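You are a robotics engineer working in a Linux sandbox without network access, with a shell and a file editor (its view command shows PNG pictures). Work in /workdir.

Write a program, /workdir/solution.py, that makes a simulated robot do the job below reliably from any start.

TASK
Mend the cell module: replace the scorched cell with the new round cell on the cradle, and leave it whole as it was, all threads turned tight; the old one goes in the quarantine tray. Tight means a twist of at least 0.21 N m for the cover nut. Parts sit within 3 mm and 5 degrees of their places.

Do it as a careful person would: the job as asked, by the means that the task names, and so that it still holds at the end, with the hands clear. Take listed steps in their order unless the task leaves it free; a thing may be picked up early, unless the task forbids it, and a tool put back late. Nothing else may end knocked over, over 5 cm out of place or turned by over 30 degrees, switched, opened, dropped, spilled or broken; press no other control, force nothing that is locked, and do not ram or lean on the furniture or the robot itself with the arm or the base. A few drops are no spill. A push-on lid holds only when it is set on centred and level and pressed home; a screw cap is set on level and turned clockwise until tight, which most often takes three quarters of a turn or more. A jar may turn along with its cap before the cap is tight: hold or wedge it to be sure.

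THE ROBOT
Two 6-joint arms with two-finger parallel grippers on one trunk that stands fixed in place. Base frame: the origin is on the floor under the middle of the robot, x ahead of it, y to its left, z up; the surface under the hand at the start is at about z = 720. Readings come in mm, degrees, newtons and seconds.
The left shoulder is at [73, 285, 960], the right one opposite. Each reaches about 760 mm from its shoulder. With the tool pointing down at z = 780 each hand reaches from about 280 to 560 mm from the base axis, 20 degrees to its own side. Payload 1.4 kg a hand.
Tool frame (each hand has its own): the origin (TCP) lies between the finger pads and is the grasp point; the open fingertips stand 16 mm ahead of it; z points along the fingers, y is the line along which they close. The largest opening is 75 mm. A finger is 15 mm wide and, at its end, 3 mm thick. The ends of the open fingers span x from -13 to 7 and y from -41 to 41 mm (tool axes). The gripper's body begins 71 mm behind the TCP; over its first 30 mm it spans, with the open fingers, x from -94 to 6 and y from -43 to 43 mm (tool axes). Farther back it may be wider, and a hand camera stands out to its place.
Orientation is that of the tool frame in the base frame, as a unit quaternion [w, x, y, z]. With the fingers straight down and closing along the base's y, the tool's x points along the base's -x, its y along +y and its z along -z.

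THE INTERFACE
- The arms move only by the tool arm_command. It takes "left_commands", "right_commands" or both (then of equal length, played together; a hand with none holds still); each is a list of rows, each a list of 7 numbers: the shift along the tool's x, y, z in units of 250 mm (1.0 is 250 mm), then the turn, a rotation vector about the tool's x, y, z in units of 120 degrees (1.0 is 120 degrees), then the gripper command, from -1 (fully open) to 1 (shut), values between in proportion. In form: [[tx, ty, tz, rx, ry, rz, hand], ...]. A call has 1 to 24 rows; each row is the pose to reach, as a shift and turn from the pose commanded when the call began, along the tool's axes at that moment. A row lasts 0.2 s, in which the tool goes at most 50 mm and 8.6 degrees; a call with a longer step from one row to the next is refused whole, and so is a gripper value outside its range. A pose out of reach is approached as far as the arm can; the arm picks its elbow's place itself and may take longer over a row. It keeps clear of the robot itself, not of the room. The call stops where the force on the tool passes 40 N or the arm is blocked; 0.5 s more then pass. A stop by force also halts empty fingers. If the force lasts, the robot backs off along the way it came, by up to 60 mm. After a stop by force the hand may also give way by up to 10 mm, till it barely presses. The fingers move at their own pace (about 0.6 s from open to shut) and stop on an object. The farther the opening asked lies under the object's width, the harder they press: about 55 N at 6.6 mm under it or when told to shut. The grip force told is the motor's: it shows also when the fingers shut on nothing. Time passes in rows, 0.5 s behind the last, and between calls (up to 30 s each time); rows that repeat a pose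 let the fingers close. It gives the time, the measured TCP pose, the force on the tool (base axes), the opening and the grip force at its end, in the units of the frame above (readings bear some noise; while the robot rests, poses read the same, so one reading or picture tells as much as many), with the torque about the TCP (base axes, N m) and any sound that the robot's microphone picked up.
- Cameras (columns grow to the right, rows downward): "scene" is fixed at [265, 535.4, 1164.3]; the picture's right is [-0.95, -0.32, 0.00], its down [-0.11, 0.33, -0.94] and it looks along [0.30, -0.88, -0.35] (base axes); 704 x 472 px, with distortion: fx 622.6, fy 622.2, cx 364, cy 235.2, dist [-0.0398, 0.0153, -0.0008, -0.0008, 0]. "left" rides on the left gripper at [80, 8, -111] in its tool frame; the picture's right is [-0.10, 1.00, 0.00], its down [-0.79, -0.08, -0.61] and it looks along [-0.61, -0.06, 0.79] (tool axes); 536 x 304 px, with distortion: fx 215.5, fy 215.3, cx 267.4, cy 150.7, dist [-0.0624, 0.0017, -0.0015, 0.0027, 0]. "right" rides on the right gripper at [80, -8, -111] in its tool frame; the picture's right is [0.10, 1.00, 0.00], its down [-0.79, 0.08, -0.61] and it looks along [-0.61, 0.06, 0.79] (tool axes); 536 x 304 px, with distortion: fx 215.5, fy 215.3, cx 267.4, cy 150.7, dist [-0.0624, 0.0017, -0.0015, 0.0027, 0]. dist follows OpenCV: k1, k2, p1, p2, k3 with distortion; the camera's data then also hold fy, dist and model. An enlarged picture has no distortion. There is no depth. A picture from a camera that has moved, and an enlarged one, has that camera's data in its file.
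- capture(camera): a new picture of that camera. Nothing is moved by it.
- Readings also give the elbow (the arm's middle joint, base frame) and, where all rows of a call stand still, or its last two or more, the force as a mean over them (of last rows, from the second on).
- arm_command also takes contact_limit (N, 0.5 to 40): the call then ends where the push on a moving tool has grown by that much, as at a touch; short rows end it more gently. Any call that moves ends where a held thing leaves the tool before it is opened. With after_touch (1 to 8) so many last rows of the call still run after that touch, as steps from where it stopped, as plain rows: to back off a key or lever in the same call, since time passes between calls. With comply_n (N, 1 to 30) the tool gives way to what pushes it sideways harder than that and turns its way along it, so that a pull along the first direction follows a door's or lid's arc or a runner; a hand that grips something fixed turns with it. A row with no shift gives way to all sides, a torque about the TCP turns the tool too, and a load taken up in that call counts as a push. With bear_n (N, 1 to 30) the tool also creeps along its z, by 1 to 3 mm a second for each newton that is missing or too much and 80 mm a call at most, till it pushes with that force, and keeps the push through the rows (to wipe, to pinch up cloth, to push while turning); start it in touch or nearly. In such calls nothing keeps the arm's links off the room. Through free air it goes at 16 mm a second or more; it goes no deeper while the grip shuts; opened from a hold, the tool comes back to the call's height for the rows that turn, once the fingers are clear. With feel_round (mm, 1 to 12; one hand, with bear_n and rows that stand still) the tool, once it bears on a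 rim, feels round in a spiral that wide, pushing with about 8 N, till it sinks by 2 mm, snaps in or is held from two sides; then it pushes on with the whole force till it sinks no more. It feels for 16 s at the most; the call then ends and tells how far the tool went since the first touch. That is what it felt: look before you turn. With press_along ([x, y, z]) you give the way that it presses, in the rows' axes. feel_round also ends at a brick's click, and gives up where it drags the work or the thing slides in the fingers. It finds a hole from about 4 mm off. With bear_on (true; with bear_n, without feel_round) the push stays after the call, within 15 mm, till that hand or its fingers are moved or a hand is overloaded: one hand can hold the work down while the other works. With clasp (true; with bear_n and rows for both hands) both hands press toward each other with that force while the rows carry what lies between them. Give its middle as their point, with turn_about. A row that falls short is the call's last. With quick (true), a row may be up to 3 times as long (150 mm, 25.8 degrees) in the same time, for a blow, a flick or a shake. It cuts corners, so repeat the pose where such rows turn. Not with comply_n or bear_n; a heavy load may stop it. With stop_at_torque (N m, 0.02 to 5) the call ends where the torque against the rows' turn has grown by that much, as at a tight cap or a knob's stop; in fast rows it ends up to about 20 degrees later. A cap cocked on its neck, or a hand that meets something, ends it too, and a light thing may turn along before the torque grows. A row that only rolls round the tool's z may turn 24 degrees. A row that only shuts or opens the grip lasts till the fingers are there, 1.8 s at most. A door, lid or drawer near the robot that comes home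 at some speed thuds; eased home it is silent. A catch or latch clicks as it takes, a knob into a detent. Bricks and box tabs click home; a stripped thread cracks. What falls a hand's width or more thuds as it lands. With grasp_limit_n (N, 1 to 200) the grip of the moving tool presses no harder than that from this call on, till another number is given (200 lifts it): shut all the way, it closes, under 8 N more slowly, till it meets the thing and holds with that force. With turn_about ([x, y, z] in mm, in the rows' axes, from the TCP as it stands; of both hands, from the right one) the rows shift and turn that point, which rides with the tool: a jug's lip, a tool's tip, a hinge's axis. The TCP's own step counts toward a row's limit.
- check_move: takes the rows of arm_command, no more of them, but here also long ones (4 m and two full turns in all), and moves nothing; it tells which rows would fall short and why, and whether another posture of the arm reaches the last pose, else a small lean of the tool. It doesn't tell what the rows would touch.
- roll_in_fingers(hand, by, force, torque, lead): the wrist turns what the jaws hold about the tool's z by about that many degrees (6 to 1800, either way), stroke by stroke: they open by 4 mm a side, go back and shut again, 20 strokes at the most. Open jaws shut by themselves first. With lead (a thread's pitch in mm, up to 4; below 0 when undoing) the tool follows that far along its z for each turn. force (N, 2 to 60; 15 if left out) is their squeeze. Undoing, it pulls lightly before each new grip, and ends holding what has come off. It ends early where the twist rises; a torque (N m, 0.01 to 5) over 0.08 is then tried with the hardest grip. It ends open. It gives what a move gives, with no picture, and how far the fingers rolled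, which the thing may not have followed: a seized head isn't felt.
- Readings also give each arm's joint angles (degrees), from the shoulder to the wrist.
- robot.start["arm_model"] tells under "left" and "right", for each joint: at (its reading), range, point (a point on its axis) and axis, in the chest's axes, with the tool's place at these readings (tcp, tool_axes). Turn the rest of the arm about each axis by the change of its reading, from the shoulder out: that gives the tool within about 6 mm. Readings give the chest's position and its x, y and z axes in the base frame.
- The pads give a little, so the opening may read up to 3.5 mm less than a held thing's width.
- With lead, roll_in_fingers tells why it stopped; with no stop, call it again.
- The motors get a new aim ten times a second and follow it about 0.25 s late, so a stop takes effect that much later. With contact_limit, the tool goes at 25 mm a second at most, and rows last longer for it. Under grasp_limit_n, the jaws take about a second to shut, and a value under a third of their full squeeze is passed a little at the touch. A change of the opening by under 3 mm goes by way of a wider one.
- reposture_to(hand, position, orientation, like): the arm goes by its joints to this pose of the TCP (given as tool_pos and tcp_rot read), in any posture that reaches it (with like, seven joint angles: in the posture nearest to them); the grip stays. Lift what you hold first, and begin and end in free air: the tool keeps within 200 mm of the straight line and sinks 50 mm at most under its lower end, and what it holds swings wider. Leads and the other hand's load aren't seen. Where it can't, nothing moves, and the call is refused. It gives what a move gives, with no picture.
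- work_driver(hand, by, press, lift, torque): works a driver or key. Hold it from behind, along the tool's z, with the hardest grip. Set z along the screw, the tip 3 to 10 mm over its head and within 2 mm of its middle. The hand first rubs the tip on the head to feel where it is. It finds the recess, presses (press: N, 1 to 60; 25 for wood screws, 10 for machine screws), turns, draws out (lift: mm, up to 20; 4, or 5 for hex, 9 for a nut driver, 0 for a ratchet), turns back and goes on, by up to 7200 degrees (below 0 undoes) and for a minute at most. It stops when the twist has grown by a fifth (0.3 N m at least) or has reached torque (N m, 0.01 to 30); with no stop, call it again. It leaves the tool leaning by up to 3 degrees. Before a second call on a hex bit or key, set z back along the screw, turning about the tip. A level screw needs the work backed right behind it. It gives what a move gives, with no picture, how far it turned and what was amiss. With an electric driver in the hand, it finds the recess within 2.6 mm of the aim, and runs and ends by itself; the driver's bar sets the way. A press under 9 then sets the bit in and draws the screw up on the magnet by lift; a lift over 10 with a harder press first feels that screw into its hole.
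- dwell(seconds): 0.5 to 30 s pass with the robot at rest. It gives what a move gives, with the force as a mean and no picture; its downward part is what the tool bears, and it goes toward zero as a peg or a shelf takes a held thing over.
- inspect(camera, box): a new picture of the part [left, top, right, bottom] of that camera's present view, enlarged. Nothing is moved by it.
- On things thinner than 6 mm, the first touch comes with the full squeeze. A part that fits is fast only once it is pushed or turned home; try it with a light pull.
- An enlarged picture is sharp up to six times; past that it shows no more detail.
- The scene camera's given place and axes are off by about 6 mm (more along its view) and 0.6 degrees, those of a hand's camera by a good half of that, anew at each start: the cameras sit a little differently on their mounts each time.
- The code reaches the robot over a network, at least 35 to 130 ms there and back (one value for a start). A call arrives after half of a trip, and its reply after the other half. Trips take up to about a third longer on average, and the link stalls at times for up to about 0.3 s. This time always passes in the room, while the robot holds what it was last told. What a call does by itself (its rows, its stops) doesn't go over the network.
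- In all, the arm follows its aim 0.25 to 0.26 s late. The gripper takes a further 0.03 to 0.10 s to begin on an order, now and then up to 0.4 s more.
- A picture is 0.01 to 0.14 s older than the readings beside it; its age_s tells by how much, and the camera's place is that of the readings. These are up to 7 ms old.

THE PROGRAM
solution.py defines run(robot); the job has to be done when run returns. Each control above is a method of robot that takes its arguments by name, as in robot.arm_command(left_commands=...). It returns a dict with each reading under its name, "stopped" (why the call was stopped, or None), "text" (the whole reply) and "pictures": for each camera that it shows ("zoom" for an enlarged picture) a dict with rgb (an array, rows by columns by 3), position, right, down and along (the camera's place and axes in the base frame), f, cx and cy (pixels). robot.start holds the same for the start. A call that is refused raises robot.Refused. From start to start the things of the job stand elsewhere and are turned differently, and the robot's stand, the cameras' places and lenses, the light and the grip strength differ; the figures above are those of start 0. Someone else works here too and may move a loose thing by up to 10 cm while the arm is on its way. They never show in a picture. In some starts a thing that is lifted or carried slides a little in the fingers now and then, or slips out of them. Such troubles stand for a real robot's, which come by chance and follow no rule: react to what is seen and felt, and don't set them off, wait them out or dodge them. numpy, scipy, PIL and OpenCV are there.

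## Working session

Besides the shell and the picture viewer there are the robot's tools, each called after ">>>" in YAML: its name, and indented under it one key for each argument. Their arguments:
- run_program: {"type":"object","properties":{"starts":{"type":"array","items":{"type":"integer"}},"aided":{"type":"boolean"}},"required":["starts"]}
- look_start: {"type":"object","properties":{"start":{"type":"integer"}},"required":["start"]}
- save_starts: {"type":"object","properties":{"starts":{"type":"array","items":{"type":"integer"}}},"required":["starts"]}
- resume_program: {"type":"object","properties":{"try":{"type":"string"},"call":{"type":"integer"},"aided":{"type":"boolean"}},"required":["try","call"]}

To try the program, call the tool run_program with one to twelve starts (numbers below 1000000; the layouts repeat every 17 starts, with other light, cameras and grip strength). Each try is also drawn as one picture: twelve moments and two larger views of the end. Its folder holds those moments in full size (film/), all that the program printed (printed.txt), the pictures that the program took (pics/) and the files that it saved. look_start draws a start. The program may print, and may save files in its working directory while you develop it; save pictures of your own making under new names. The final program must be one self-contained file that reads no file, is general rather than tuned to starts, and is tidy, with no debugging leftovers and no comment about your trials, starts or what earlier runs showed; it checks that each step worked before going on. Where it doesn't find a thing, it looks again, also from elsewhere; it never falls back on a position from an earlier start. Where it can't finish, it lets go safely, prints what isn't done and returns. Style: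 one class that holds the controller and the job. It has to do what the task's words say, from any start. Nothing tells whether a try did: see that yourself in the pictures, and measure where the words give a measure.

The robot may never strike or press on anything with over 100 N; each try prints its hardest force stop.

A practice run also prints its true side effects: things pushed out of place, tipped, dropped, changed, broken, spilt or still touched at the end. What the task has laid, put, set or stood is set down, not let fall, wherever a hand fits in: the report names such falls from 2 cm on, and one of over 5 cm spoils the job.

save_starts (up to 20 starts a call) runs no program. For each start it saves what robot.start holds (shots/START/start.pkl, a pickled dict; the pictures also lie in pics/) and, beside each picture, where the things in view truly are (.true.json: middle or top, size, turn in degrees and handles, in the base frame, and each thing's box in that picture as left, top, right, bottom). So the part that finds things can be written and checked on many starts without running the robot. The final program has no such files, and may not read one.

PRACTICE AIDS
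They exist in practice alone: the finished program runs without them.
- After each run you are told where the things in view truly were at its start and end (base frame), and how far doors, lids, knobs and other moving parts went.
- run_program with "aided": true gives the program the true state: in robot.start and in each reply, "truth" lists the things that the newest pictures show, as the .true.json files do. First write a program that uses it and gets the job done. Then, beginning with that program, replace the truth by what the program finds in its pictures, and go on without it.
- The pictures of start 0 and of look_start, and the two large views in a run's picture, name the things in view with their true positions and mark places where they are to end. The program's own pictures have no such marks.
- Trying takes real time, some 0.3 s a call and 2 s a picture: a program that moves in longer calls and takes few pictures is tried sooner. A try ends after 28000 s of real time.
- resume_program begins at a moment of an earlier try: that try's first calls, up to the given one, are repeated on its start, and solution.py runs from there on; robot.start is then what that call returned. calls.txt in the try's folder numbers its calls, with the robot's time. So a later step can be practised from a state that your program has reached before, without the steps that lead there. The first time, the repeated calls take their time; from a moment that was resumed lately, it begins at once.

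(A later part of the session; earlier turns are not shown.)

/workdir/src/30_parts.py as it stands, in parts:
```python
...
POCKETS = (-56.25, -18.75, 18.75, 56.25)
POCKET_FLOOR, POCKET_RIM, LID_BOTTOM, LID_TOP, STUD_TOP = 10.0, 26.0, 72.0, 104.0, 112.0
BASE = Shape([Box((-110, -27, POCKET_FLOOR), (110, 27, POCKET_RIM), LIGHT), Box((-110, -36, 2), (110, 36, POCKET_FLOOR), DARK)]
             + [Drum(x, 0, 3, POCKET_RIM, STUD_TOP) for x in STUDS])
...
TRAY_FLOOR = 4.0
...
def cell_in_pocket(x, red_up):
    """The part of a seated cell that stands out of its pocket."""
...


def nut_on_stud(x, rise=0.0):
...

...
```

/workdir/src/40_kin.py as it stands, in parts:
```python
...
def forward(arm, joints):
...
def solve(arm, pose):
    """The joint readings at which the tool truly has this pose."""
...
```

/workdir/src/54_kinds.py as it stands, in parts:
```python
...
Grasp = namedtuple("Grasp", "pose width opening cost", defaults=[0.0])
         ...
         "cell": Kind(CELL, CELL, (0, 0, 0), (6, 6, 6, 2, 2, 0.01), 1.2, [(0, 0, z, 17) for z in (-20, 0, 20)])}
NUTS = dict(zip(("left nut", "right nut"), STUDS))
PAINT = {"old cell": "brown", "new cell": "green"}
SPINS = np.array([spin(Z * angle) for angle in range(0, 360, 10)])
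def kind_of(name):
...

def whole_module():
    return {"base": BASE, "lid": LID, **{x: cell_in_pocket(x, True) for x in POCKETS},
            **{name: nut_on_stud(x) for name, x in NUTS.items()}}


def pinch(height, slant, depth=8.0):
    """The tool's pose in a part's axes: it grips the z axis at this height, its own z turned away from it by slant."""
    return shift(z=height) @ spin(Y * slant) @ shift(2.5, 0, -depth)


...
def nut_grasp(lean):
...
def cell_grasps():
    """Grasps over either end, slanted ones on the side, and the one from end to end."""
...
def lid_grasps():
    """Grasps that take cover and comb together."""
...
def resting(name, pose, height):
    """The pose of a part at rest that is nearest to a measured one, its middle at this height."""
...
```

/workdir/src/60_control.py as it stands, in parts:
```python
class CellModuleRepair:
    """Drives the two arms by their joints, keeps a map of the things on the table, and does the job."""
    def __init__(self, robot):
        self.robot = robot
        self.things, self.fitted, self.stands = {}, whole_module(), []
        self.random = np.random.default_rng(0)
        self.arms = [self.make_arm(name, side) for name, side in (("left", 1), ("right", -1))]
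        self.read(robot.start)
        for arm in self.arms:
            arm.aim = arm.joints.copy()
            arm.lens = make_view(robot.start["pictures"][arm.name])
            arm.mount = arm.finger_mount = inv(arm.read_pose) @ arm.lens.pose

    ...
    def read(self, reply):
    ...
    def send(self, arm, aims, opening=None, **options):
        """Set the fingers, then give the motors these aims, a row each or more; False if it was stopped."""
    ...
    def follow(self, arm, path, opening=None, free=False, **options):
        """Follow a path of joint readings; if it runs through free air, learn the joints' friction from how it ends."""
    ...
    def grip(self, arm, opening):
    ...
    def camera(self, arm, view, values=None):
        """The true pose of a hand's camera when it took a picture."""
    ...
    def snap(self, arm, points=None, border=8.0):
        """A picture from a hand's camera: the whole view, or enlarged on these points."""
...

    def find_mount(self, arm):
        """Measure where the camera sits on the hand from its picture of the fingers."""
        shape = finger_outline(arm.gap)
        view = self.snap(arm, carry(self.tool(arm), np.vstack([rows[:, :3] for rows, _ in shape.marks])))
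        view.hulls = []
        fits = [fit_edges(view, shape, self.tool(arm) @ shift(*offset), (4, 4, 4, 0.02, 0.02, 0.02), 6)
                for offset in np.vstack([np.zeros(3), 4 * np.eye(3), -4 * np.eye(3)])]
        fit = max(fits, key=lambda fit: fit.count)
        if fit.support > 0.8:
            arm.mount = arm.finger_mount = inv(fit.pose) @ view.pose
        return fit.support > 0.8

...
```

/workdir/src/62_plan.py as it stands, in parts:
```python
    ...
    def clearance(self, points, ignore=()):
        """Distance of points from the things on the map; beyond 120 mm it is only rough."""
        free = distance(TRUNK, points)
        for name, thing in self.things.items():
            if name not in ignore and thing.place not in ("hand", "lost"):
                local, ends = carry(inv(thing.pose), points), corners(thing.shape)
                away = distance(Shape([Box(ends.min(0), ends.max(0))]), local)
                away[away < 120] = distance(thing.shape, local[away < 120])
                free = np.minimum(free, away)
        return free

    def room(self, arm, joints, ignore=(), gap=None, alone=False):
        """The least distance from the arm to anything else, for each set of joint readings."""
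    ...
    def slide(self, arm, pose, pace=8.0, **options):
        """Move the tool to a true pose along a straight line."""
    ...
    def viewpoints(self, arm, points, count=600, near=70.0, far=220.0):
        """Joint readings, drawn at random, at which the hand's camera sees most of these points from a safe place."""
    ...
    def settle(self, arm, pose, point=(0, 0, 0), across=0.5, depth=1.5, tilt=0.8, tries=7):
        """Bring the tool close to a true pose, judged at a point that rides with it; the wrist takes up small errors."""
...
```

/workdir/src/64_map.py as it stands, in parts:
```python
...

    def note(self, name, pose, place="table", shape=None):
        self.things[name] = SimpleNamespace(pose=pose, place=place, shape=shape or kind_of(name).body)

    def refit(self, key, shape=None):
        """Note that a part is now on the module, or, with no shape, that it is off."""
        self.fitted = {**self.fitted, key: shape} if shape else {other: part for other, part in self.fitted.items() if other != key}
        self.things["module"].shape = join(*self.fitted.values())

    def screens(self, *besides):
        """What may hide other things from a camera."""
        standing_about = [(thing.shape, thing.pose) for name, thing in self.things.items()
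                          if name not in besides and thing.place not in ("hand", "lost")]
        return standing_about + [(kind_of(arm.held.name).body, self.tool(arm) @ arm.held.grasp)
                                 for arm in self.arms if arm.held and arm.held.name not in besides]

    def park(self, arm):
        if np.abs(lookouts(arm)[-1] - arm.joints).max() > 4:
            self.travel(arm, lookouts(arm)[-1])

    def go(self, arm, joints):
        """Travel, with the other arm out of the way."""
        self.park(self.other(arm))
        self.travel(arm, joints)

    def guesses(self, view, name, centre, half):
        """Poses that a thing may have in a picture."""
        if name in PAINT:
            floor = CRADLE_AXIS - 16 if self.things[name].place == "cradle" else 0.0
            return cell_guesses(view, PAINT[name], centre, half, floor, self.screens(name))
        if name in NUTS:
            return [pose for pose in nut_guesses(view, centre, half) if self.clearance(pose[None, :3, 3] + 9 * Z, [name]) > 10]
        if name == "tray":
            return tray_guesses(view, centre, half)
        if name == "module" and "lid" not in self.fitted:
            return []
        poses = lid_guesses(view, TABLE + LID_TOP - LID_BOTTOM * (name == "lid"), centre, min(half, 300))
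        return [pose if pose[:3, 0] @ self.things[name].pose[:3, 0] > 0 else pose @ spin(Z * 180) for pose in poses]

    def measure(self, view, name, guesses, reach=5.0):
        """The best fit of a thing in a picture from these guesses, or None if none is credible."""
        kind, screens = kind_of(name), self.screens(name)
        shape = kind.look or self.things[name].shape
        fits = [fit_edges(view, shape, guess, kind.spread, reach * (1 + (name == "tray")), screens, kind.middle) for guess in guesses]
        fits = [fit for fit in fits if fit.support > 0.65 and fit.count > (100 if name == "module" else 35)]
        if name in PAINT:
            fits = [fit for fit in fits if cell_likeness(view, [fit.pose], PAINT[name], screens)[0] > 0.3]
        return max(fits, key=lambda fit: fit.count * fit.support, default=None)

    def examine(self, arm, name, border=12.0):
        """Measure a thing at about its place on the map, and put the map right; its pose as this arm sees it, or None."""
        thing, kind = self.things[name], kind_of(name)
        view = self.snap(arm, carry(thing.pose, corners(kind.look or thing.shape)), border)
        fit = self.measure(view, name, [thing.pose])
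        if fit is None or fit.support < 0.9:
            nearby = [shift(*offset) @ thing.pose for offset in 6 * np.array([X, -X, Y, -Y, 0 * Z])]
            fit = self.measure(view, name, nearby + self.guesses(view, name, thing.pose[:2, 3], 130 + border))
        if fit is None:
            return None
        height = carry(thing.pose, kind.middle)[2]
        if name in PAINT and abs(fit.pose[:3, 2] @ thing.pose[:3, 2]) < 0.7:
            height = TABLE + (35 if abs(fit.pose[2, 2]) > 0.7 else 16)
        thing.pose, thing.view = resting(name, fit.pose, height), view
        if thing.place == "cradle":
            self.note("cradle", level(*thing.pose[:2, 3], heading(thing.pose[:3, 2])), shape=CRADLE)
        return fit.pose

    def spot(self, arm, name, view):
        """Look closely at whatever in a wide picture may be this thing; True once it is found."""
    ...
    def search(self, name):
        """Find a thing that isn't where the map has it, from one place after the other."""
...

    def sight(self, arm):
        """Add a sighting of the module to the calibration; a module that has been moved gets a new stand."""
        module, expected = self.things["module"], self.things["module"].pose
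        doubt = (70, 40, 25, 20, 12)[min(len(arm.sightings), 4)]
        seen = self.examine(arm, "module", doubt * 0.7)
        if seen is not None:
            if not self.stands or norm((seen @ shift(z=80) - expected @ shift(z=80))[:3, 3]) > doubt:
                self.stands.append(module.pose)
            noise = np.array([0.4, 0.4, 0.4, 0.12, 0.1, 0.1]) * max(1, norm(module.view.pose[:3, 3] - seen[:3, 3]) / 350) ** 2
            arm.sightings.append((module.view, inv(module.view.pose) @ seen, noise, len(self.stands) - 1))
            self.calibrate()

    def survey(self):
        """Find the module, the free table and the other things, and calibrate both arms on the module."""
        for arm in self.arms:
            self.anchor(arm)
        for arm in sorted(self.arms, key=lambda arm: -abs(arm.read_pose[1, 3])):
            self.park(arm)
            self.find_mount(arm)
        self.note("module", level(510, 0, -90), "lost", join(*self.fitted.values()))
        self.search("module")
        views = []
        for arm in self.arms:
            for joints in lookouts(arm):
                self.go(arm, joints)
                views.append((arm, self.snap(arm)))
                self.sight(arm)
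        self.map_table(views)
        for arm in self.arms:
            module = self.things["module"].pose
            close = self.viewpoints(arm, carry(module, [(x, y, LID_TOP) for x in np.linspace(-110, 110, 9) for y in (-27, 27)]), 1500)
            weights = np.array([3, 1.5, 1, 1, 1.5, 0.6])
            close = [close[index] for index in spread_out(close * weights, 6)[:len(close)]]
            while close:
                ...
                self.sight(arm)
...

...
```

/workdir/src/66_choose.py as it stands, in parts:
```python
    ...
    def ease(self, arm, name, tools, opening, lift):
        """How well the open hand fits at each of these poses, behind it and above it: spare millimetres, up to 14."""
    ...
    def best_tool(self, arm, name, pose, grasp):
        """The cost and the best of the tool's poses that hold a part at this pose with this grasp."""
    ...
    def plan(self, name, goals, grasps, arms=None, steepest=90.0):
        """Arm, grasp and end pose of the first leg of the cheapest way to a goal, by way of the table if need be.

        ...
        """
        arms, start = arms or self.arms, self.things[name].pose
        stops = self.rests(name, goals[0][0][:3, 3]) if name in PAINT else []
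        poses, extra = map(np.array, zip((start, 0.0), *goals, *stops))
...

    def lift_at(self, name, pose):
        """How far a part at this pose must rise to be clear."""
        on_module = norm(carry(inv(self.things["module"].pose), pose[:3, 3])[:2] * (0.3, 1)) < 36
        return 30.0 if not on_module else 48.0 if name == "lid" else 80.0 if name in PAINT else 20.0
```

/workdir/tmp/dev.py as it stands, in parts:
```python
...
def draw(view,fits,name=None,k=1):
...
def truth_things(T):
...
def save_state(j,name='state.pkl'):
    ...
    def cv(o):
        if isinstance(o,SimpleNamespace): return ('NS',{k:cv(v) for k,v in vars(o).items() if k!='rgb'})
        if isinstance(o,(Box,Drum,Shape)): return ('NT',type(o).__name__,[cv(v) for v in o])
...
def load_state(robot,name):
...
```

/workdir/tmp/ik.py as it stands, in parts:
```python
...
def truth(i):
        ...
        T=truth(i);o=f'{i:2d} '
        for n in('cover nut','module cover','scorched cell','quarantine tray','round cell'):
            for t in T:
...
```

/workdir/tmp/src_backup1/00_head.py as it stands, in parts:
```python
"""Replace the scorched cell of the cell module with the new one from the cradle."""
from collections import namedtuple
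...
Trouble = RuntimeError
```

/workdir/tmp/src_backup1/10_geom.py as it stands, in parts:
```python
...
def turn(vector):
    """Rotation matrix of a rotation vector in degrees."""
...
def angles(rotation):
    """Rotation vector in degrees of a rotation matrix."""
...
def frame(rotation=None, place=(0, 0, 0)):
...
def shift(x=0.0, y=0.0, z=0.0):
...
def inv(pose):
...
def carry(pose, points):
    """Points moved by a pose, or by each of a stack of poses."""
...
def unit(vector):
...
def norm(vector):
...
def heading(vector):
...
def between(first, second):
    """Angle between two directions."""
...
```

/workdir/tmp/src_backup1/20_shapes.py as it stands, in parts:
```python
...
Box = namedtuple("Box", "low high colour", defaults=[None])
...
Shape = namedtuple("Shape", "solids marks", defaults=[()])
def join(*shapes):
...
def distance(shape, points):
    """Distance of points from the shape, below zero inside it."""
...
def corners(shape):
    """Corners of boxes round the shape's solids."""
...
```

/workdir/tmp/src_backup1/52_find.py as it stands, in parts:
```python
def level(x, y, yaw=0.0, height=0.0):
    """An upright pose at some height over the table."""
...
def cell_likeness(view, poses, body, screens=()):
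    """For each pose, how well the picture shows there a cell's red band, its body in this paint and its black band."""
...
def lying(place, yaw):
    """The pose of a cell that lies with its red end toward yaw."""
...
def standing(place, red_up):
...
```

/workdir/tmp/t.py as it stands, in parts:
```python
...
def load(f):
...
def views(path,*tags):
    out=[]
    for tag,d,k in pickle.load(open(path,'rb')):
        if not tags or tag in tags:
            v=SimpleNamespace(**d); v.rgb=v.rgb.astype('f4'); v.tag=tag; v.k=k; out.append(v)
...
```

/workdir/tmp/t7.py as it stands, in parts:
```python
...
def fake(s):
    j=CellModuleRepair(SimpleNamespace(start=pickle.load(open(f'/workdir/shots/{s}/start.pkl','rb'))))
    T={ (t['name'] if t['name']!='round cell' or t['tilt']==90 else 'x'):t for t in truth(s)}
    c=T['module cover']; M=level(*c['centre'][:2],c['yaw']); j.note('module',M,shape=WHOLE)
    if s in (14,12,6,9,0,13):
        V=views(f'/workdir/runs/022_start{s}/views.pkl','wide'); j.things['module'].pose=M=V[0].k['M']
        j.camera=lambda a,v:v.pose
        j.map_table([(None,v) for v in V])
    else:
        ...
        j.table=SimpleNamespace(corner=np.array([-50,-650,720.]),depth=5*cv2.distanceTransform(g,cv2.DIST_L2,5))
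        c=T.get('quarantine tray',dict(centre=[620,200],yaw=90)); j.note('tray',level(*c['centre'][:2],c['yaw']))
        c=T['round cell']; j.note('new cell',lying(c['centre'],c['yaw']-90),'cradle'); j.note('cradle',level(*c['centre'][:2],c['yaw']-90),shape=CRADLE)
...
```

```bash
cd /workdir && python3 - <<'E'
def sub(path,a,b,cnt=1):
    s=open(path).read(); assert a in s,(path,a); open(path,'w').write(s.replace(a,b,cnt))
sub('src/60_control.py','self.things, self.fitted, self.stands = {}, whole_module(), []','self.things, self.stands = {}, []')
s=open('src/54_kinds.py').read()
a=s.index('def whole_module('); b=s.index('def pinch(')
open('src/54_kinds.py','w').write(s[:a]+s[b:])
sub('src/62_plan.py','''        for name, thing in self.things.items():
            if name not in ignore and thing.place not in ("hand", "lost"):
                local, ends = carry(inv(thing.pose), points), corners(thing.shape)
                away = distance(Shape([Box(ends.min(0), ends.max(0))]), local)
                away[away < 120] = distance(thing.shape, local[away < 120])
                free = np.minimum(free, away)
''','''        for shape, pose in self.obstacles(ignore):
            local, ends = carry(inv(pose), points), corners(shape)
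            away = distance(Shape([Box(ends.min(0), ends.max(0))]), local)
            away[away < 120] = distance(shape, local[away < 120])
            free = np.minimum(free, away)
''')
s=open('src/64_map.py').read()
a=s.index('    def note('); b=s.index('    def park(')
s=s[:a]+'''    def note(self, name, pose, place="table", shape=None):
        """Put a thing on the map; the pose and shape of a part whose place is the module are in the module's axes."""
        self.things[name] = SimpleNamespace(pose=pose, place=place, shape=shape or kind_of(name).body)

    def fitted(self):
        return [name for name, thing in self.things.items() if thing.place == "module"]

    def where(self, name):
        thing = self.things[name]
        return self.things["module"].pose @ thing.pose if thing.place == "module" else thing.pose

    def look_of(self, name):
        if name == "module":
            return join(*(self.things[part].shape for part in [name] + self.fitted()))
        return kind_of(name).look

    def obstacles(self, ignore=()):
        """Shape and pose of all that stands on the table."""
        module = self.things.get("module")
        return [(thing.shape, module.pose if thing.place == "module" else thing.pose) for name, thing in self.things.items()
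                if name not in ignore and (module.place if thing.place == "module" else thing.place) not in ("hand", "lost")]

    def screens(self, name):
        """What may hide a thing from a camera."""
        own = [name] + (self.fitted() if name == "module" else [])
        return self.obstacles(own) + [(kind_of(arm.held.name).body, self.tool(arm) @ arm.held.grasp)
                                      for arm in self.arms if arm.held and arm.held.name != name]

'''+s[b:]
s=s.replace('"lid" not in self.fitted:','"lid" not in self.fitted():')
s=s.replace('''        shape = kind.look or self.things[name].shape
''','''        shape = self.look_of(name)
''').replace('corners(kind.look or thing.shape)','corners(self.look_of(name))')
s=s.replace('''        self.note("module", level(510, 0, -90), "lost", join(*self.fitted.values()))
''','''        self.note("module", level(510, 0, -90), "lost", join(BASE, *(cell_in_pocket(x, True) for x in POCKETS)))
        self.note("lid", np.eye(4), "module")
        for name, x in NUTS.items():
            self.note(name, shift(x, 0, LID_TOP), "module", nut_on_stud(x))
''')
s=s.replace('''    def sight(self, arm):''','''    def locate(self, arm, name):
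        """The pose of a thing as this arm sees it, if it is about where the map has it; else it is sought, and None."""
        thing = self.things[name]
        if thing.place == "module":
            seen = self.locate(arm, "module")
            return None if seen is None else seen @ thing.pose
        expected, seen = thing.pose, self.examine(arm, name)
        if seen is None:
            self.search(name)
        elif name in ("tray", "module") or between(seen[:3, 2], expected[:3, 2]) < 15:
            moved = carry(thing.pose, corners(self.look_of(name))) - carry(expected, corners(self.look_of(name)))
            return seen if np.linalg.norm(moved, axis=1).max() < 22 else None
        return None

    def sight(self, arm):''')
open('src/64_map.py','w').write(s)
s=open('src/66_choose.py').read()
s=s.replace('self.things[name].pose\n','self.where(name)\n')
s=s[:s.index('    def lift_at(')]+'''    def lift_at(self, name, pose):
        """How far a part at this pose must rise to be clear."""
        if norm(carry(inv(self.things["module"].pose), pose[:3, 3])[:2] * (0.3, 1)) < 36:
            return 48.0 if name == "lid" else 80.0 if name in PAINT else 20.0
        return 50.0 if norm((pose - self.things["tray"].pose)[:2, 3]) < 70 else 30.0
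'''
open('src/66_choose.py','w').write(s)
E
cat > src/70_handle.py <<'E'

    # ------------------------------------------------------------ picking and placing

    def move(self, arm, pose, pace=8.0):
        if not self.slide(arm, pose, pace):
            raise Trouble(f"the {arm.name} hand was stopped: {self.last['stopped']}")

    def close(self, arm, name, grasp):
        self.grip(arm, grasp.width - 12)
        if not -5 < arm.gap - grasp.width < 2.5:
            raise Trouble(f"the fingers missed the {name}")

    def hold(self, arm, name, grasp, pose):
        """Note that the hand has a part, which has this pose."""
        arm.held = SimpleNamespace(name=name, grasp=inv(self.tool(arm)) @ pose, width=grasp.width, opening=grasp.opening)
        self.note(name, pose, "hand")

    def check_hold(self, arm):
        """Make sure that the hand still has its part, and measure how that sits in the fingers."""
        held, kind, tool = arm.held, kind_of(arm.held.name), self.tool(arm)
        if arm.gap < held.width - 6:
            raise Trouble(f"the {held.name} slipped out of the fingers")
        view = self.snap(arm, carry(tool @ held.grasp, corners(kind.look)), 10)
        axes = np.abs(held.grasp[:3, :3].T)
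        spread = np.r_[axes @ (4, 0.7, 4), np.minimum(axes @ (1, 6, 1), (9, 9, 9 if held.name == "lid" else 0.01))]
        middle = carry(held.grasp, kind.middle)
        centred = shift(y=-middle[1]) @ held.grasp
        for offsets in ([0 * X], 5 * np.array([X, -X, Z, -Z, X + Z, X - Z, Z - X, -X - Z, 2 * Z])):
            fit = max((fit_edges(view, kind.look, tool @ shift(*offset) @ centred, spread, 4, (), kind.middle) for offset in offsets),
                      key=lambda fit: fit.count * fit.support)
            if fit.support > 0.85:
                break
        if fit.support > 0.6:
            held.grasp = inv(tool) @ fit.pose
        return fit.support > 0.6

    def take(self, arm, name, grasp):
        """Grip a part and lift it clear; False if it was not where it was expected."""
        planned = self.where(name)
        tool, lift = self.best_tool(arm, name, planned, grasp)[1], self.lift_at(name, planned)
        self.grip(arm, grasp.opening)
        self.go(arm, solve(arm, tool @ shift(z=-35)))
        seen = self.locate(arm, name)
        if seen is None:
            return False
        tool, spare = seen @ inv(planned) @ tool, grasp.opening - grasp.width
        for back in (24, 0):
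            self.move(arm, tool @ shift(z=-back), 5)
            self.settle(arm, tool @ shift(z=-back), across=min(1.5, spare / 6), depth=1.2, tilt=1.5, tries=4)
        before = self.tool(arm)
        self.close(arm, name, grasp)
        self.hold(arm, name, grasp, self.tool(arm) @ inv(before) @ seen)
        tool = seen @ inv(arm.held.grasp)
        for rise in np.linspace(0, lift, 4)[1:]:
            self.move(arm, shift(z=rise) @ tool, 5)
        self.check_hold(arm)
        return True

    def hover(self, arm, pose, aside=(0, 0, 0)):
        """Carry the held part over a pose; returns that pose, turned about the part's axis as suits the arm best."""
        held = arm.held
        cost, tool = self.best_tool(arm, held.name, pose, Grasp(inv(held.grasp), held.width, held.opening))
        self.go(arm, solve(arm, shift(*(aside + Z * self.lift_at(held.name, pose))) @ tool))
        pose = tool @ held.grasp
        self.check_hold(arm)
        return pose

    def lower(self, arm, pose, beyond=15.0):
        """Lower the held part to a pose and past it till it bears; returns how far above the pose it came to rest."""
        tool = pose @ inv(arm.held.grasp)
        for depth in np.arange(0, beyond + 1, 4.0):
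            self.move(arm, shift(z=-depth) @ tool, 3)
            over = self.tool(arm)[2, 3] - tool[2, 3]
            if over + depth > 5.5:
                break
        return over

    def release(self, arm):
        """Take the strain off the arm, open the fingers and draw back."""
        held, arm.held = arm.held, None
        self.note(held.name, self.tool(arm) @ held.grasp)
        roomy = self.room(arm, arm.joints, [held.name], held.opening + 10) > min(3, self.room(arm, arm.joints, [held.name], held.opening) - 1)
        self.send(arm, [arm.joints] * 2)
        self.grip(arm, held.opening + 10 * roomy)
        tool = self.tool(arm)
        for back in (14, 38):
            self.move(arm, tool @ shift(z=-back), 4)

    def set_down(self, arm, pose):
        """Set the held part on the table or in the tray, and see that it stays."""
        name = arm.held.name
        self.move(arm, shift(z=6) @ pose @ inv(arm.held.grasp), 5)
        self.settle(arm, shift(z=5) @ pose @ inv(arm.held.grasp), across=3, depth=3, tilt=1.0, tries=2)
        self.lower(arm, pose)
        self.release(arm)
        self.things[name].pose = resting(name, self.things[name].pose, carry(pose, kind_of(name).middle)[2])
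        if self.examine(arm, name) is None:
            self.search(name)

    def put_aside(self, arm):
        """Set the held part on the handiest free spot."""
        held = arm.held
        rests = sorted(self.rests(held.name, self.tool(arm)[:3, 3]), key=lambda rest: rest[1])
        grasp, best = Grasp(inv(held.grasp), held.width, held.opening), (np.inf, None)
        for pose, cost in rests:
            if cost + 2 < best[0] and norm((pose[:3, 3] - arm.root)[:2]) < 600:
                best = min(best, (cost + self.best_tool(arm, held.name, pose, grasp)[0], pose), key=lambda choice: choice[0])
        if best[1] is None:
            raise Trouble(f"there is no free spot for the {held.name}")
        self.set_down(arm, self.hover(arm, best[1]))

    def fetch(self, name, goals, grasps, **limits):
        """Take a part with an arm and a grasp that can bring it to a goal; goals gives their poses and costs anew."""
        for _ in range(8):
            if self.things[name].place == "lost":
                self.search(name)
            leg = self.plan(name, goals(), grasps, **limits)
            if self.take(leg.arm, name, leg.grasp):
                if leg.final:
                    return leg.arm, leg.end
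                self.set_down(leg.arm, self.hover(leg.arm, leg.end))
        raise Trouble(f"the {name} could not be picked up")
E
cat > src/75_nuts.py <<'E'

    # ------------------------------------------------------------ the nuts

    def strokes(self, name):
        """The arm, the lean and the range of headings that give the longest strokes on a nut."""
        foot, choices = carry(self.things["module"].pose, (NUTS[name], 0, LID_TOP)), []
        for arm in self.arms:
            yaws = heading(foot - arm.root) + np.arange(-110, 111, 5.0)
            for lean in (8, 13, 18, 24, 30, 36):
                tools = np.array([frame(turn(Z * yaw), foot + 2 * Z) for yaw in yaws]) @ nut_grasp(lean).pose
                good = self.ease(arm, name, tools, nut_grasp(lean).opening, 20) > 4
                run = max(np.split(yaws, np.flatnonzero(~good)), key=len)[1:]
                if len(run) > 8:
                    choices.append((np.ptp(run) - 1.2 * lean, SimpleNamespace(
                        name=name, arm=arm, grasp=nut_grasp(lean), low=run[0], high=run[-1], foot=foot, rise=0.0, yaw=run.mean())))
        if not choices:
            raise Trouble(f"no arm can turn the {name}")
        return max(choices, key=lambda choice: choice[0])[1]

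    @staticmethod
    def nut_pose(work, yaw=None, above=0.0):
        return frame(turn(Z * (work.yaw if yaw is None else yaw)), work.foot + Z * (work.rise + above))

    def sweep(self, work, yaw, opening, climb=0.0, above=0.0, step=19.0, **options):
        """Set the fingers and swing the hand about the stud to a heading."""
        count = int(abs(yaw - work.yaw) / step) + 1
        shares = np.r_[0.3, np.arange(1, count), count - 0.3, count] / count
        poses = np.array([self.nut_pose(work, work.yaw + share * (yaw - work.yaw), above + share * climb) for share in shares])
        done = self.follow(work.arm, solve(work.arm, poses @ work.grasp.pose), opening, quick=step > 8, **options)
        work.yaw, work.rise = yaw, work.rise + climb
        return done

    def come_to_nut(self, work):
        """Bring the open fingers round a nut on its stud."""
        arm = work.arm
        self.grip(arm, work.grasp.opening + 4)
        self.go(arm, solve(arm, self.nut_pose(work, above=35) @ work.grasp.pose))
        module = self.locate(arm, "module")
        if module is None:
            raise Trouble("the module has been moved")
        work.foot = carry(module, (NUTS[work.name], 0, LID_TOP))
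        self.move(arm, self.nut_pose(work) @ work.grasp.pose)

    def regrip(self, work, yaw):
        """Open, swing back to a heading and close on the nut again."""
        self.sweep(work, yaw, work.grasp.opening)
        self.settle(work.arm, self.nut_pose(work) @ work.grasp.pose, across=1.5, depth=1.5, tilt=2.5, tries=3)
        self.close(work.arm, work.name, work.grasp)

    def comes_off(self, work):
        """Pull lightly at the gripped nut; True if it follows."""
        arm, start = work.arm, self.tool(work.arm)
        for pull, least in ((8, 2.0), (8, 7.5)):
            self.slide(arm, shift(z=self.tool(arm)[2, 3] - start[2, 3] + pull) @ start)
            if self.tool(arm)[2, 3] - start[2, 3] < least:
                self.slide(arm, start)
                return False
        return True

    def remove_nut(self, name):
        if self.things[name].place == "module":
            work = self.strokes(name)
            arm, work.rise = work.arm, self.things[name].pose[2, 3] - LID_TOP
            self.come_to_nut(work)
            while work.rise < 5 or not self.comes_off(work):
                if work.rise > 11:
                    raise Trouble(f"the {name} does not come off")
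                self.regrip(work, work.low)
                grasp = inv(self.tool(arm)) @ self.nut_pose(work)
                self.sweep(work, work.high, None, (work.high - work.low) / 360)
                self.things[name].pose[2, 3] = LID_TOP + work.rise
            self.hold(arm, name, work.grasp, self.tool(arm) @ grasp)
            self.move(arm, self.nut_pose(work, above=30) @ work.grasp.pose)
            self.check_hold(arm)
            self.put_aside(arm)
        if self.things[name].place == "lost":
            self.search(name)
E
cat > src/80_job.py <<'E'

    # ------------------------------------------------------------ the job

    def remove_lid(self):
        if self.things["lid"].place == "module":
            arm, pose = self.fetch("lid", lambda: self.rests("lid", self.where("lid")[:3, 3]), lid_grasps())
            self.set_down(arm, self.hover(arm, pose))
        if self.things["lid"].place == "lost":
            self.search("lid")

    def find_scorched(self):
        """See which cell is scorched and which way up each one stands."""
        module = self.things["module"]
        seats = np.array([standing((x, 0, POCKET_FLOOR + 35), red_up) for x in POCKETS for red_up in (True, False)])
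        votes = np.zeros((2, len(seats)))
        arms = sorted(self.arms, key=lambda arm: norm(arm.root - module.pose[:3, 3]))
        for arm in arms:
            close = self.viewpoints(arm, carry(module.pose, corners(module.shape)), 2500, 110, 260)
            across = carry(inv(module.pose), (forward(arm, close) @ arm.mount)[:, :3, 3])
            for joints in close[np.argsort(-np.abs(unit(across - 45 * Z)[:, 1]))[:3]]:
                self.go(arm, joints)
                seen = self.locate(arm, "module")
                if seen is not None:
                    screens = [(BASE, seen)] + self.screens("module")
                    votes += [cell_likeness(module.view, seen @ seats, paint, screens) for paint in ("brown", "green")]
                    scorched = (votes[0] - votes[1]).argmax()
                    if votes[0, scorched] > 0.3 and votes[0, scorched] > 2 * np.delete(votes[0], scorched).max():
                        red_up = (votes[1, ::2] > votes[1, 1::2])
                        self.seat, self.seated = seats[scorched], cell_in_pocket(POCKETS[scorched // 2], scorched % 2 == 0)
                        module.shape = join(BASE, *(cell_in_pocket(x, up) for x, up in zip(POCKETS, red_up) if x != self.seat[0, 3]))
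                        self.note("old cell", self.seat, "module", self.seated)
                        return
        raise Trouble("no cell looks scorched")

    def tray_rests(self):
        tray = self.things["tray"].pose
        return ([(tray @ standing((x, y, TRAY_FLOOR + 35), red_up), np.hypot(x, 2 * y) / 15)
                 for x in (-28, 0, 28) for y in (-13, 0, 13) for red_up in (True, False)]
                + [(tray @ lying((0, y, TRAY_FLOOR + 16), yaw), 5.0) for y in (-10, 0, 10) for yaw in (0, 180)])

    def in_tray(self, name):
        place = carry(inv(self.things["tray"].pose), self.where(name)[:3, 3])
        return self.things[name].place == "table" and abs(place[0]) < 55 and abs(place[1]) < 42

    def quarantine(self):
        if not self.in_tray("old cell"):
            arm, pose = self.fetch("old cell", self.tray_rests, cell_grasps())
            pose = inv(self.things["tray"].pose) @ self.hover(arm, pose)
            tray = self.locate(arm, "tray")
            if tray is None:
                raise Trouble("the tray has been moved")
            self.set_down(arm, self.things["tray"].pose @ pose)
        if not self.in_tray("old cell"):
            raise Trouble("the old cell is not in the tray")

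    def mate(self, arm, pose, mouth, point):
        """Lower the held part to a pose on the module; it enters so far above that pose, with this point of it first."""
        lead = carry(arm.held.grasp, point)
        for offset in [(0, 0)] * 2 + [size * turn(Z * angle)[:2, 0] for size in (1.5, 3) for angle in (0, 180, 90, 270)]:
            entry = shift(*offset, mouth + 3) @ pose @ inv(arm.held.grasp)
            self.move(arm, entry, 5)
            self.settle(arm, entry, lead, across=0.6, depth=1.5, tilt=0.8)
            if self.lower(arm, shift(*offset, mouth - 6) @ pose, 4) < 3.5:
                break
        else:
            raise Trouble(f"the {arm.held.name} does not go in")
        return self.lower(arm, pose)

    def fit_cell(self):
        if self.things["new cell"].place != "module":
            arm, pose = self.fetch("new cell", lambda: [(self.things["module"].pose @ self.seat, 0.0)], cell_grasps(), steepest=20)
            pose = inv(self.things["module"].pose) @ self.hover(arm, pose)
            module = self.locate(arm, "module")
            if module is None:
                raise Trouble("the module has been moved")
            self.mate(arm, module @ pose, POCKET_RIM - POCKET_FLOOR, -35 * self.seat[:3, 2])
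            self.release(arm)
            self.note("new cell", self.seat, "module", self.seated)
            self.locate(arm, "module")

    def fit_lid(self):
        if self.things["lid"].place != "module":
            arm, pose = self.fetch("lid", lambda: [(self.things["module"].pose, 0.0)], lid_grasps())
            self.hover(arm, pose, 65 * pose[:3, 1] * np.sign(pose[:3, 1] @ (arm.root - pose[:3, 3])))
            module = self.locate(arm, "module")
            if module is None:
                raise Trouble("the module has been moved")
            self.move(arm, shift(z=48) @ module @ inv(arm.held.grasp))
            self.mate(arm, module, STUD_TOP - LID_BOTTOM, Z * LID_BOTTOM)
            self.release(arm)
            self.note("lid", np.eye(4), "module")
            self.locate(arm, "module")

    def steps(self):
        return [("looking over the table", self.survey),
                *((f"taking the {name} off", lambda name=name: self.remove_nut(name)) for name in NUTS),
                ("taking the lid off", self.remove_lid),
                ("finding the scorched cell", self.find_scorched),
                ("putting the scorched cell in the tray", self.quarantine),
                ("fitting the new cell", self.fit_cell),
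                ("putting the lid back", self.fit_lid)]
E
cat >> tmp/dev.py <<'E'

import traceback, functools, os
LOGF=open('log.txt','w',buffering=1)
ST=SimpleNamespace(calls=0,truth={},depth=0,pics=0,j=None)
def L(*a): print('%d %.0fs'%(ST.calls,ST.j.now if hasattr(ST.j,'now') else 0),' '*ST.depth,*a,file=LOGF)
def fmt(v):
    if isinstance(v,np.ndarray) and v.shape==(4,4): return '<%.1f %.1f %.1f h%.1f z(%.2f %.2f)>'%(*v[:3,3],heading(v[:3,0]),*v[:2,2])
    if isinstance(v,Grasp): return 'G(%.0f w%.0f)'%(np.degrees(np.arctan2(v.pose[0,2],v.pose[2,2])),v.width)
    if isinstance(v,SimpleNamespace):
        if hasattr(v,'side'): return v.name[0].upper()
        if hasattr(v,'legs'): return 'plan %s %s %s final %s legs %d'%(fmt(v.arm),fmt(v.grasp),fmt(v.end),v.final,len(v.legs))
        if hasattr(v,'low'): return 'work(%s %s %.0f..%.0f yaw %.0f rise %.1f)'%(fmt(v.arm),fmt(v.grasp),v.low,v.high,v.yaw,v.rise)
        if hasattr(v,'support'): return 'fit(%.2f %d %s)'%(v.support,v.count,fmt(v.pose))
        return 'ns'
    if isinstance(v,(float,np.floating)): return '%.1f'%v
    if isinstance(v,tuple): return '('+' '.join(map(fmt,v))+')'
    if isinstance(v,list) : return '[%d]'%len(v)
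    if callable(v): return ''
    return str(v)[:40]
def wrap_method(name,after=None,enter=False):
    f=getattr(CellModuleRepair,name)
    @functools.wraps(f)
    def g(self,*a,**k):
        ST.j=self
        if enter: L(name+'>',*map(fmt,a)); ST.depth+=1
        c=ST.calls
        try: r=f(self,*a,**k)
        finally: ST.depth-=enter
        x=after(self,r,*a,**k) if after else ''
        if x is not None and (not enter or r is not None or x): L(name,*([] if enter else [fmt(v) for v in a if not(isinstance(v,np.ndarray))]),'=',fmt(r),x,'(%d)'%(ST.calls-c))
        return r
    setattr(CellModuleRepair,name,g)
_call=CellModuleRepair.call
def call(self,control,**k):
    ST.calls+=1; ST.j=self
    try: r=_call(self,control,**k)
    except self.robot.Refused as e: ST.calls-=1; L('REFUSED',control,e); raise
    self.now=r.get('time_s',0)
    if r.get('truth'): ST.truth=truth_things(r['truth'])
    if r.get('stopped'): L('STOPPED',r['stopped'])
    extra=[l for l in r['text'].split('\n') if any(w in l for w in ('sound','heard','thud','click','crack'))]
    if extra: L('SOUND',extra)
    return r
CellModuleRepair.call=call
_fit=fit_edges
def fit_edges(view,*a,**k):
    f=_fit(view,*a,**k); view.__dict__.setdefault('fits',[]).append(f); ST.view=view; return f
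def shot(j,tag):
    v=ST.view; f=max(v.fits,key=lambda f:f.count*f.support); v.fits=[]
    draw(v,f,'v%03d_%s.jpg'%(ST.calls,tag.replace(' ','_'))); del v.fits
    keep(v,'%d %s'%(ST.calls,tag),pose=f.pose); return '[%.2f %d]'%(f.support,f.count)
def keep(v,tag,**k):
    d=dict(vars(v)); d['rgb']=np.round(v.rgb).astype('u1')
    with open('views.pkl','ab') as f: pickle.dump([(tag,d,k)],f)
    return v
TN={'module':'module base','lid':'module cover','tray':'quarantine tray','new cell':'round cell','old cell':'scorched cell','left nut':'cover nut','right nut':'cover nut'}
def true_of(name,p):
    T=ST.truth.get(TN[name])
    if not T: return ''
    t=min(T,key=lambda t:norm(np.array(t['centre'])-p)); return 'T%s y%s t%s'%(t['centre'],t['yaw'],t['tilt'])
wrap_method('examine',lambda j,r,arm,name,*a:shot(j,name)+' '+true_of(name,carry(j.things[name].pose,kind_of(name).middle)))
def _held(j,r,arm):
    G=arm.held.grasp; p=carry(j.tool(arm)@G,kind_of(arm.held.name).middle)
    return shot(j,'held')+' mid%s ax%s gap %.1f model%s %s'%(carry(G,kind_of(arm.held.name).middle).round(1),G[:3,2].round(2),arm.gap,p.round(1),true_of(arm.held.name,p))
wrap_method('check_hold',_held)
wrap_method('settle',lambda j,r,arm,pose,point=(0,0,0),**k:'err%s %s'%((carry(j.tool(arm),point)-carry(pose,point)).round(1),angles(j.tool(arm)[:3,:3]@pose[:3,:3].T).round(1)))
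wrap_method('lower',lambda j,r,arm,pose,*a:'err%s F%s'%(((j.tool(arm)@arm.held.grasp)[:3,3]-pose[:3,3]).round(1),arm.force))
wrap_method('close',lambda j,r,arm,*a:'gap %.1f %.0f'%(arm.gap,arm.squeeze))
for n in ('plan','strokes','comes_off','find_mount'): wrap_method(n)
for n in ('take','hover','set_down','release','search','mate','put_aside','map_table'): wrap_method(n,enter=True)
def stages(robot,state=None,last=99):
    if state:
        j=load_state(robot,state); ST.calls=j.calls; first=j.stage
    else: j=CellModuleRepair(robot); first=0
    ST.j=j
    for k,(what,step) in enumerate(j.steps()):
        if first<=k<=last:
            j.stage=k; j.calls=ST.calls; save_state(j,'s%d.pkl'%k); L('=====',k,what)
            try: step()
            except Exception as e:
                L(traceback.format_exc()); print('FAILED stage',k,'from call',j.calls,'at',ST.calls,repr(e)); return None
    j.stage=min(k,last)+1; j.calls=ST.calls; save_state(j,'s%d.pkl'%j.stage); print('done to',j.stage,'call',ST.calls,'t',j.now); return j
E
python3 - <<'E'
def sub(path,a,b,cnt=1):
    s=open(path).read(); assert a in s,(path,a); open(path,'w').write(s.replace(a,b,cnt))
sub('/workdir/tmp/dev.py',"if k!='rgb'})","if k not in('rgb','fits')})")
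sub('/workdir/tmp/t.py',"    for tag,d,k in pickle.load(open(path,'rb')):\n        if not tags or tag in tags:","    f=open(path,'rb'); all_=[]\n    while f.peek(1): all_+=pickle.load(f)\n    for tag,d,k in all_:\n        if not tags or any(t in tag for t in tags):")
E
echo 'def run(robot): stages(robot,last=2)' > tmp/e.py; ./build.sh tmp/e.py
```

```text
(no output)
```

>>> run_program:
  starts: [2,8]
  aided: true

```text
start 2: the program ran to its end; ended at 234 s after 123 calls; force stops 0; side effects: rw nut0 is still touched; picture: runs/023_start2/film.png
truly, at the start (base frame, mm): module base middle [518.0, -346.0, 776.0], turned -101.0 degrees; round cell middle [529.0, -291.0, 765.0], turned -101.0 degrees; round cell middle [515.0, -365.0, 765.0], turned -101.0 degrees; round cell middle [508.0, -401.0, 765.0], turned -101.0 degrees; round cell middle [675.0, -348.0, 741.0], turned 23.0 degrees; cell comb middle [518.0, -346.0, 798.0], turned -101.0 degrees; module cover middle [518.0, -346.0, 814.0], turned -101.0 degrees; cover nut middle [536.0, -254.0, 833.0], turned -101.0 degrees; cover nut middle [501.0, -439.0, 833.0], turned -101.0 degrees; scorched cell middle [522.0, -328.0, 765.0], turned -101.0 degrees; bin top [458.0, -9.0, 724.0], turned 20.0 degrees; quarantine tray middle [458.0, -9.0, 737.0], turned 20.0 degrees
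truly, at the end (base frame, mm): module base middle [519.0, -346.0, 776.0], turned -101.0 degrees; round cell middle [529.0, -291.0, 765.0], turned -101.0 degrees; round cell middle [515.0, -364.0, 765.0], turned -101.0 degrees; round cell middle [508.0, -401.0, 765.0], turned -101.0 degrees; round cell middle [675.0, -348.0, 741.0], turned 23.0 degrees; cell comb middle [519.0, -346.0, 799.0], turned -101.0 degrees; module cover middle [519.0, -346.0, 815.0], turned -101.0 degrees; cover nut middle [536.0, -255.0, 869.0], turned 98.0 degrees; cover nut middle [501.0, -438.0, 833.0], turned -101.0 degrees; scorched cell middle [522.0, -327.0, 765.0], turned -101.0 degrees; bin top [458.0, -9.0, 724.0], turned 20.0 degrees; cradle middle [675.0, -348.0, 726.0], turned -67.0 degrees; quarantine tray middle [458.0, -9.0, 737.0], turned 20.0 degrees; leaflet middle [768.0, -34.0, 853.0], turned -106.0 degrees
FAILED stage 1 from call 48 at 123 RuntimeError('there is no free spot for the left nut')

start 8: the program ran to its end; ended at 517 s after 267 calls; force stops 0; side effects: rw nut1 is still touched; picture: runs/023_start8/film.png
truly, at the start (base frame, mm): module base middle [517.0, 73.0, 776.0], turned -67.0 degrees; round cell middle [495.0, 124.0, 765.0], turned -67.0 degrees; round cell middle [525.0, 55.0, 765.0], turned -67.0 degrees; round cell middle [539.0, 21.0, 765.0], turned -67.0 degrees; round cell middle [670.0, -166.0, 741.0], turned 3.0 degrees; cell comb middle [517.0, 73.0, 798.0], turned -67.0 degrees; module cover middle [517.0, 73.0, 814.0], turned -67.0 degrees; cover nut middle [481.0, 159.0, 833.0], turned -67.0 degrees; cover nut middle [554.0, -14.0, 833.0], turned -67.0 degrees; scorched cell middle [510.0, 90.0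, 765.0], turned -67.0 degrees; bin top [671.0, 211.0, 724.0], turned 101.0 degrees; cradle middle [670.0, -166.0, 726.0], turned -87.0 degrees
truly, at the end (base frame, mm): module base middle [519.0, 73.0, 776.0], turned -66.0 degrees; round cell middle [496.0, 125.0, 765.0], turned -66.0 degrees; round cell middle [526.0, 56.0, 765.0], turned -66.0 degrees; round cell middle [541.0, 22.0, 765.0], turned -66.0 degrees; round cell middle [670.0, -166.0, 741.0], turned 3.0 degrees; cell comb middle [520.0, 72.0, 798.0], turned -67.0 degrees; module cover middle [519.0, 72.0, 814.0], turned -67.0 degrees; cover nut middle [449.0, 258.0, 729.0], turned 23.0 degrees; cover nut middle [544.0, -15.0, 860.0], turned -6.0 degrees; scorched cell middle [511.0, 90.0, 765.0], turned -66.0 degrees; bin top [671.0, 211.0, 724.0], turned 101.0 degrees; cradle middle [670.0, -166.0, 726.0], turned -87.0 degrees; quarantine tray middle [671.0, 211.0, 737.0], turned 101.0 degrees; leaflet middle [862.0, 91.0, 853.0], turned -85.0 degrees
FAILED stage 2 from call 142 at 267 RuntimeError('there is no free spot for the right nut')
```

```bash
cd /workdir && cut -c1-190 runs/023_start8/log.txt | grep -v "^  \|^Trace" | awk '!/close|settle/ || ++n%3==0'; tail -12 runs/023_start2/log.txt | cut -c1-200
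```

```text
0 0s  ===== 0 looking over the table
4 0s  find_mount L = True  (1)
6 0s  find_mount R = True  (1)
6 0s  search> module
9 0s   examine L module 40 = <510.6 82.2 701.2 h-66.5 z(0.03 -0.03)> [0.94 537] T[517.0, 73.0, 776.0] y-67.0 t0 (1)
12 0s  examine L module 49.0 = <520.2 82.9 714.8 h-66.4 z(-0.00 -0.03)> [0.93 499] T[517.0, 73.0, 776.0] y-67.0 t0 (1)
15 0s  examine L module 28.0 = <515.2 73.4 717.7 h-66.7 z(0.01 -0.01)> [0.96 428] T[517.0, 73.0, 776.0] y-67.0 t0 (1)
18 0s  examine L module 17.5 = <516.8 69.9 715.7 h-67.7 z(0.00 -0.01)> [0.94 510] T[517.0, 73.0, 776.0] y-67.0 t0 (1)
21 0s  examine L module 14.0 = <512.1 65.0 719.3 h-67.6 z(0.01 0.00)> [0.92 527] T[517.0, 73.0, 776.0] y-67.0 t0 (1)
24 0s  examine R module 49.0 = <519.7 89.2 728.3 h-68.8 z(0.00 -0.06)> [0.93 506] T[517.0, 73.0, 776.0] y-67.0 t0 (1)
27 0s  examine R module 28.0 = <512.2 60.1 716.7 h-68.0 z(0.00 0.02)> [0.90 159] T[517.0, 73.0, 776.0] y-67.0 t0 (1)
30 0s  examine R module 17.5 = <514.7 62.1 712.9 h-66.9 z(0.00 0.01)> [0.88 307] T[517.0, 73.0, 776.0] y-67.0 t0 (1)
33 0s  examine R module 14.0 = <515.0 62.2 722.2 h-68.0 z(0.01 0.00)> [0.90 542] T[517.0, 73.0, 776.0] y-67.0 t0 (1)
33 0s  map_table> [8]
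35 0s  examine L module 8.4 = <513.9 62.6 719.5 h-67.8 z(0.01 -0.00)> [0.94 470] T[517.0, 73.0, 776.0] y-67.0 t0 (1)
37 0s  examine L module 8.4 = <513.8 64.0 718.7 h-67.9 z(0.00 0.00)> [0.98 451] T[517.0, 73.0, 776.0] y-67.0 t0 (1)
39 0s  examine L module 8.4 = <514.4 62.8 720.3 h-67.7 z(0.00 0.00)> [0.92 437] T[517.0, 73.0, 776.0] y-67.0 t0 (1)
42 0s  examine L module 8.4 = <512.9 60.2 719.3 h-68.0 z(0.01 0.01)> [0.92 457] T[517.0, 73.0, 776.0] y-67.0 t0 (1)
44 0s  examine L module 8.4 = <513.2 60.6 720.1 h-68.1 z(0.00 0.01)> [0.90 335] T[517.0, 73.0, 776.0] y-67.0 t0 (1)
46 0s  examine L module 8.4 = <513.6 63.1 719.2 h-67.9 z(0.00 0.00)> [0.78 392] T[517.0, 73.0, 776.0] y-67.0 t0 (1)
49 0s  examine R module 8.4 = <512.7 65.7 719.7 h-68.1 z(0.01 -0.01)> [0.91 408] T[517.0, 73.0, 776.0] y-67.0 t0 (1)
51 0s  examine R module 8.4 = <515.0 62.7 720.8 h-67.9 z(0.00 -0.00)> [0.95 452] T[517.0, 73.0, 776.0] y-67.0 t0 (1)
53 0s  examine R module 8.4 = <512.4 66.8 718.6 h-67.7 z(0.01 -0.01)> [0.97 309] T[517.0, 73.0, 776.0] y-67.0 t0 (1)
55 0s  examine R module 8.4 = <514.0 62.6 721.0 h-67.7 z(0.01 -0.01)> [0.96 376] T[517.0, 73.0, 776.0] y-67.0 t0 (1)
57 0s  examine R module 8.4 = <514.6 61.7 720.4 h-67.9 z(0.01 0.00)> [0.94 392] T[517.0, 73.0, 776.0] y-67.0 t0 (1)
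59 0s  examine R module 8.4 = <514.4 63.6 719.7 h-67.9 z(-0.00 -0.00)> [0.97 414] T[517.0, 73.0, 776.0] y-67.0 t0 (1)
59 0s  map_table> [8]
59 0s  ===== 1 taking the left nut off
59 0s  strokes left nut = work(L G(172 w27) -125..90 yaw -17 rise 0.0)  (0)
63 0s  examine L module = <513.6 63.0 720.0 h-68.1 z(0.00 0.00)> [0.96 415] T[517.0, 73.0, 776.0] y-67.0 t0 (1)
71 179s  settle L = True err[ 0.2 -0.3 -1.4] [ 0.6 -0.3  0.2] (1)
78 192s  close L left nut G(172 w27) = None gap 26.6 55 (1)
87 212s  settle L = True err[ 0.3  0.1 -1.3] [-0.   0.1  0.5] (2)
94 226s  close L left nut G(172 w27) = None gap 26.6 55 (1)
105 249s  settle L = False err[ 1.9 -0.2  0.8] [ 0.1 -0.4  0.4] (3)
112 263s  close L left nut G(172 w27) = None gap 26.3 55 (1)
115 268s  comes_off work(L G(172 w27) -125..90 yaw 90 rise 5.4) = False  (2)
122 281s  comes_off work(L G(172 w27) -125..90 yaw 90 rise 6.0) = False  (2)
125 287s  settle L = True err[-0.9  0.3 -1.3] [0.3 0.4 0.3] (2)
129 294s  comes_off work(L G(172 w27) -125..90 yaw 90 rise 6.6) = True  (2)
131 0s  check_hold L = True [0.93 40] mid[-1.1  0.8  7.5] ax[-0.14  0.   -0.99] gap 25.9 model[476.4 149.5 870.7] T[477.0, 160.0, 868.0] y123.0 t0 (1)
131 0s  put_aside> L
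131 0s   hover> L <450.0 250.0 720.0 h0.0 z(0.00 0.00)>
133 0s    check_hold L = True [0.88 38] mid[-1.7  0.5  8.5] ax[-0.13  0.01 -0.99] gap 25.9 model[450.4 248.9 760.5] T[450.0, 256.0, 759.0] y23.0 t1 (1)
133 0s   hover = <450.0 250.0 720.0 h-10.0 z(-0.00 0.00)>  (2)
133 0s   set_down> L <450.0 250.0 720.0 h-10.0 z(-0.00 0.00)>
137 307s    lower L = -1.7 err[-1.1 -0.3 -1.7] F[-6.3  0.3  6.4] (3)
137 307s    release> L
142 0s    examine L left nut = <448.5 251.6 721.0 h0.0 z(0.00 -0.00)> [0.93 65] T[449.0, 258.0, 729.0] y23.0 t0 (1)
142 0s  ===== 2 taking the right nut off
142 0s  strokes right nut = work(R G(144 w27) -31..89 yaw 29 rise 0.0)  (0)
146 0s  examine R module = <514.3 64.1 718.9 h-67.2 z(-0.00 -0.01)> [0.88 416] T[517.0, 73.0, 776.0] y-67.0 t0 (1)
149 328s  settle R = True err[-1.1  0.1 -0.8] [-0.3  0.2  0.5] (1)
156 340s  close R right nut G(144 w27) = None gap 26.3 55 (1)
167 359s  settle R = False err[ 0.3 -0.5 -1.9] [ 0.1 -0.1  0.1] (3)
174 370s  close R right nut G(144 w27) = None gap 25.9 55 (1)
184 388s  settle R = False err[-2.4 -2.5 -1.9] [-0.2  0.6 -0. ] (3)
191 399s  close R right nut G(144 w27) = None gap 26.3 55 (1)
201 417s  settle R = False err[-2.3 -1.6 -4.7] [-0.7  0.5  0.3] (3)
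208 428s  close R right nut G(144 w27) = None gap 27.0 55 (1)
219 446s  settle R = False err[-1.9 -2.6 -4.9] [-0.3  0.6  0. ] (3)
226 457s  close R right nut G(144 w27) = None gap 26.6 55 (1)
237 476s  settle R = False err[ 1.6  0.8 -2.6] [-0.   0.5  0.2] (3)
241 481s  comes_off work(R G(144 w27) -31..89 yaw 89 rise 5.3) = False  (2)
246 488s  close R right nut G(144 w27) = None gap 25.9 55 (1)
249 492s  comes_off work(R G(144 w27) -31..89 yaw 89 rise 5.7) = False  (2)
257 504s  comes_off work(R G(144 w27) -31..89 yaw 89 rise 6.0) = False  (2)
261 510s  settle R = False err[-2.4 -2.3 -6.4] [-0.8  1.3  0.1] (3)
265 516s  comes_off work(R G(144 w27) -31..89 yaw 89 rise 6.3) = True  (2)
267 0s  check_hold R = True [0.98 42] mid[-6.2  0.5  5.2] ax[-0.57  0.   -0.82] gap 26.6 model[556.8 -19.1 882.9] T[547.0, -14.0, 862.0] y-6.0 t1 (1)
267 0s  put_aside> R
267 0s  Traceback (most recent call last):
RuntimeError: there is no free spot for the right nut

    *((f"taking the {name} off", lambda name=name: self.remove_nut(name)) for name in NUTS),
                                                   ~~~~~~~~~~~~~~~^^^^^^
  File "solution.py", line 1601, in remove_nut
    self.put_aside(arm)
    ~~~~~~~~~~~~~~^^^^^
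  File "solution.py", line 1797, in g
    try: r=f(self,*a,**k)
           ~^^^^^^^^^^^^^
  File "solution.py", line 1513, in put_aside
    raise Trouble(f"there is no free spot for the {held.name}")
RuntimeError: there is no free spot for the left nut
```

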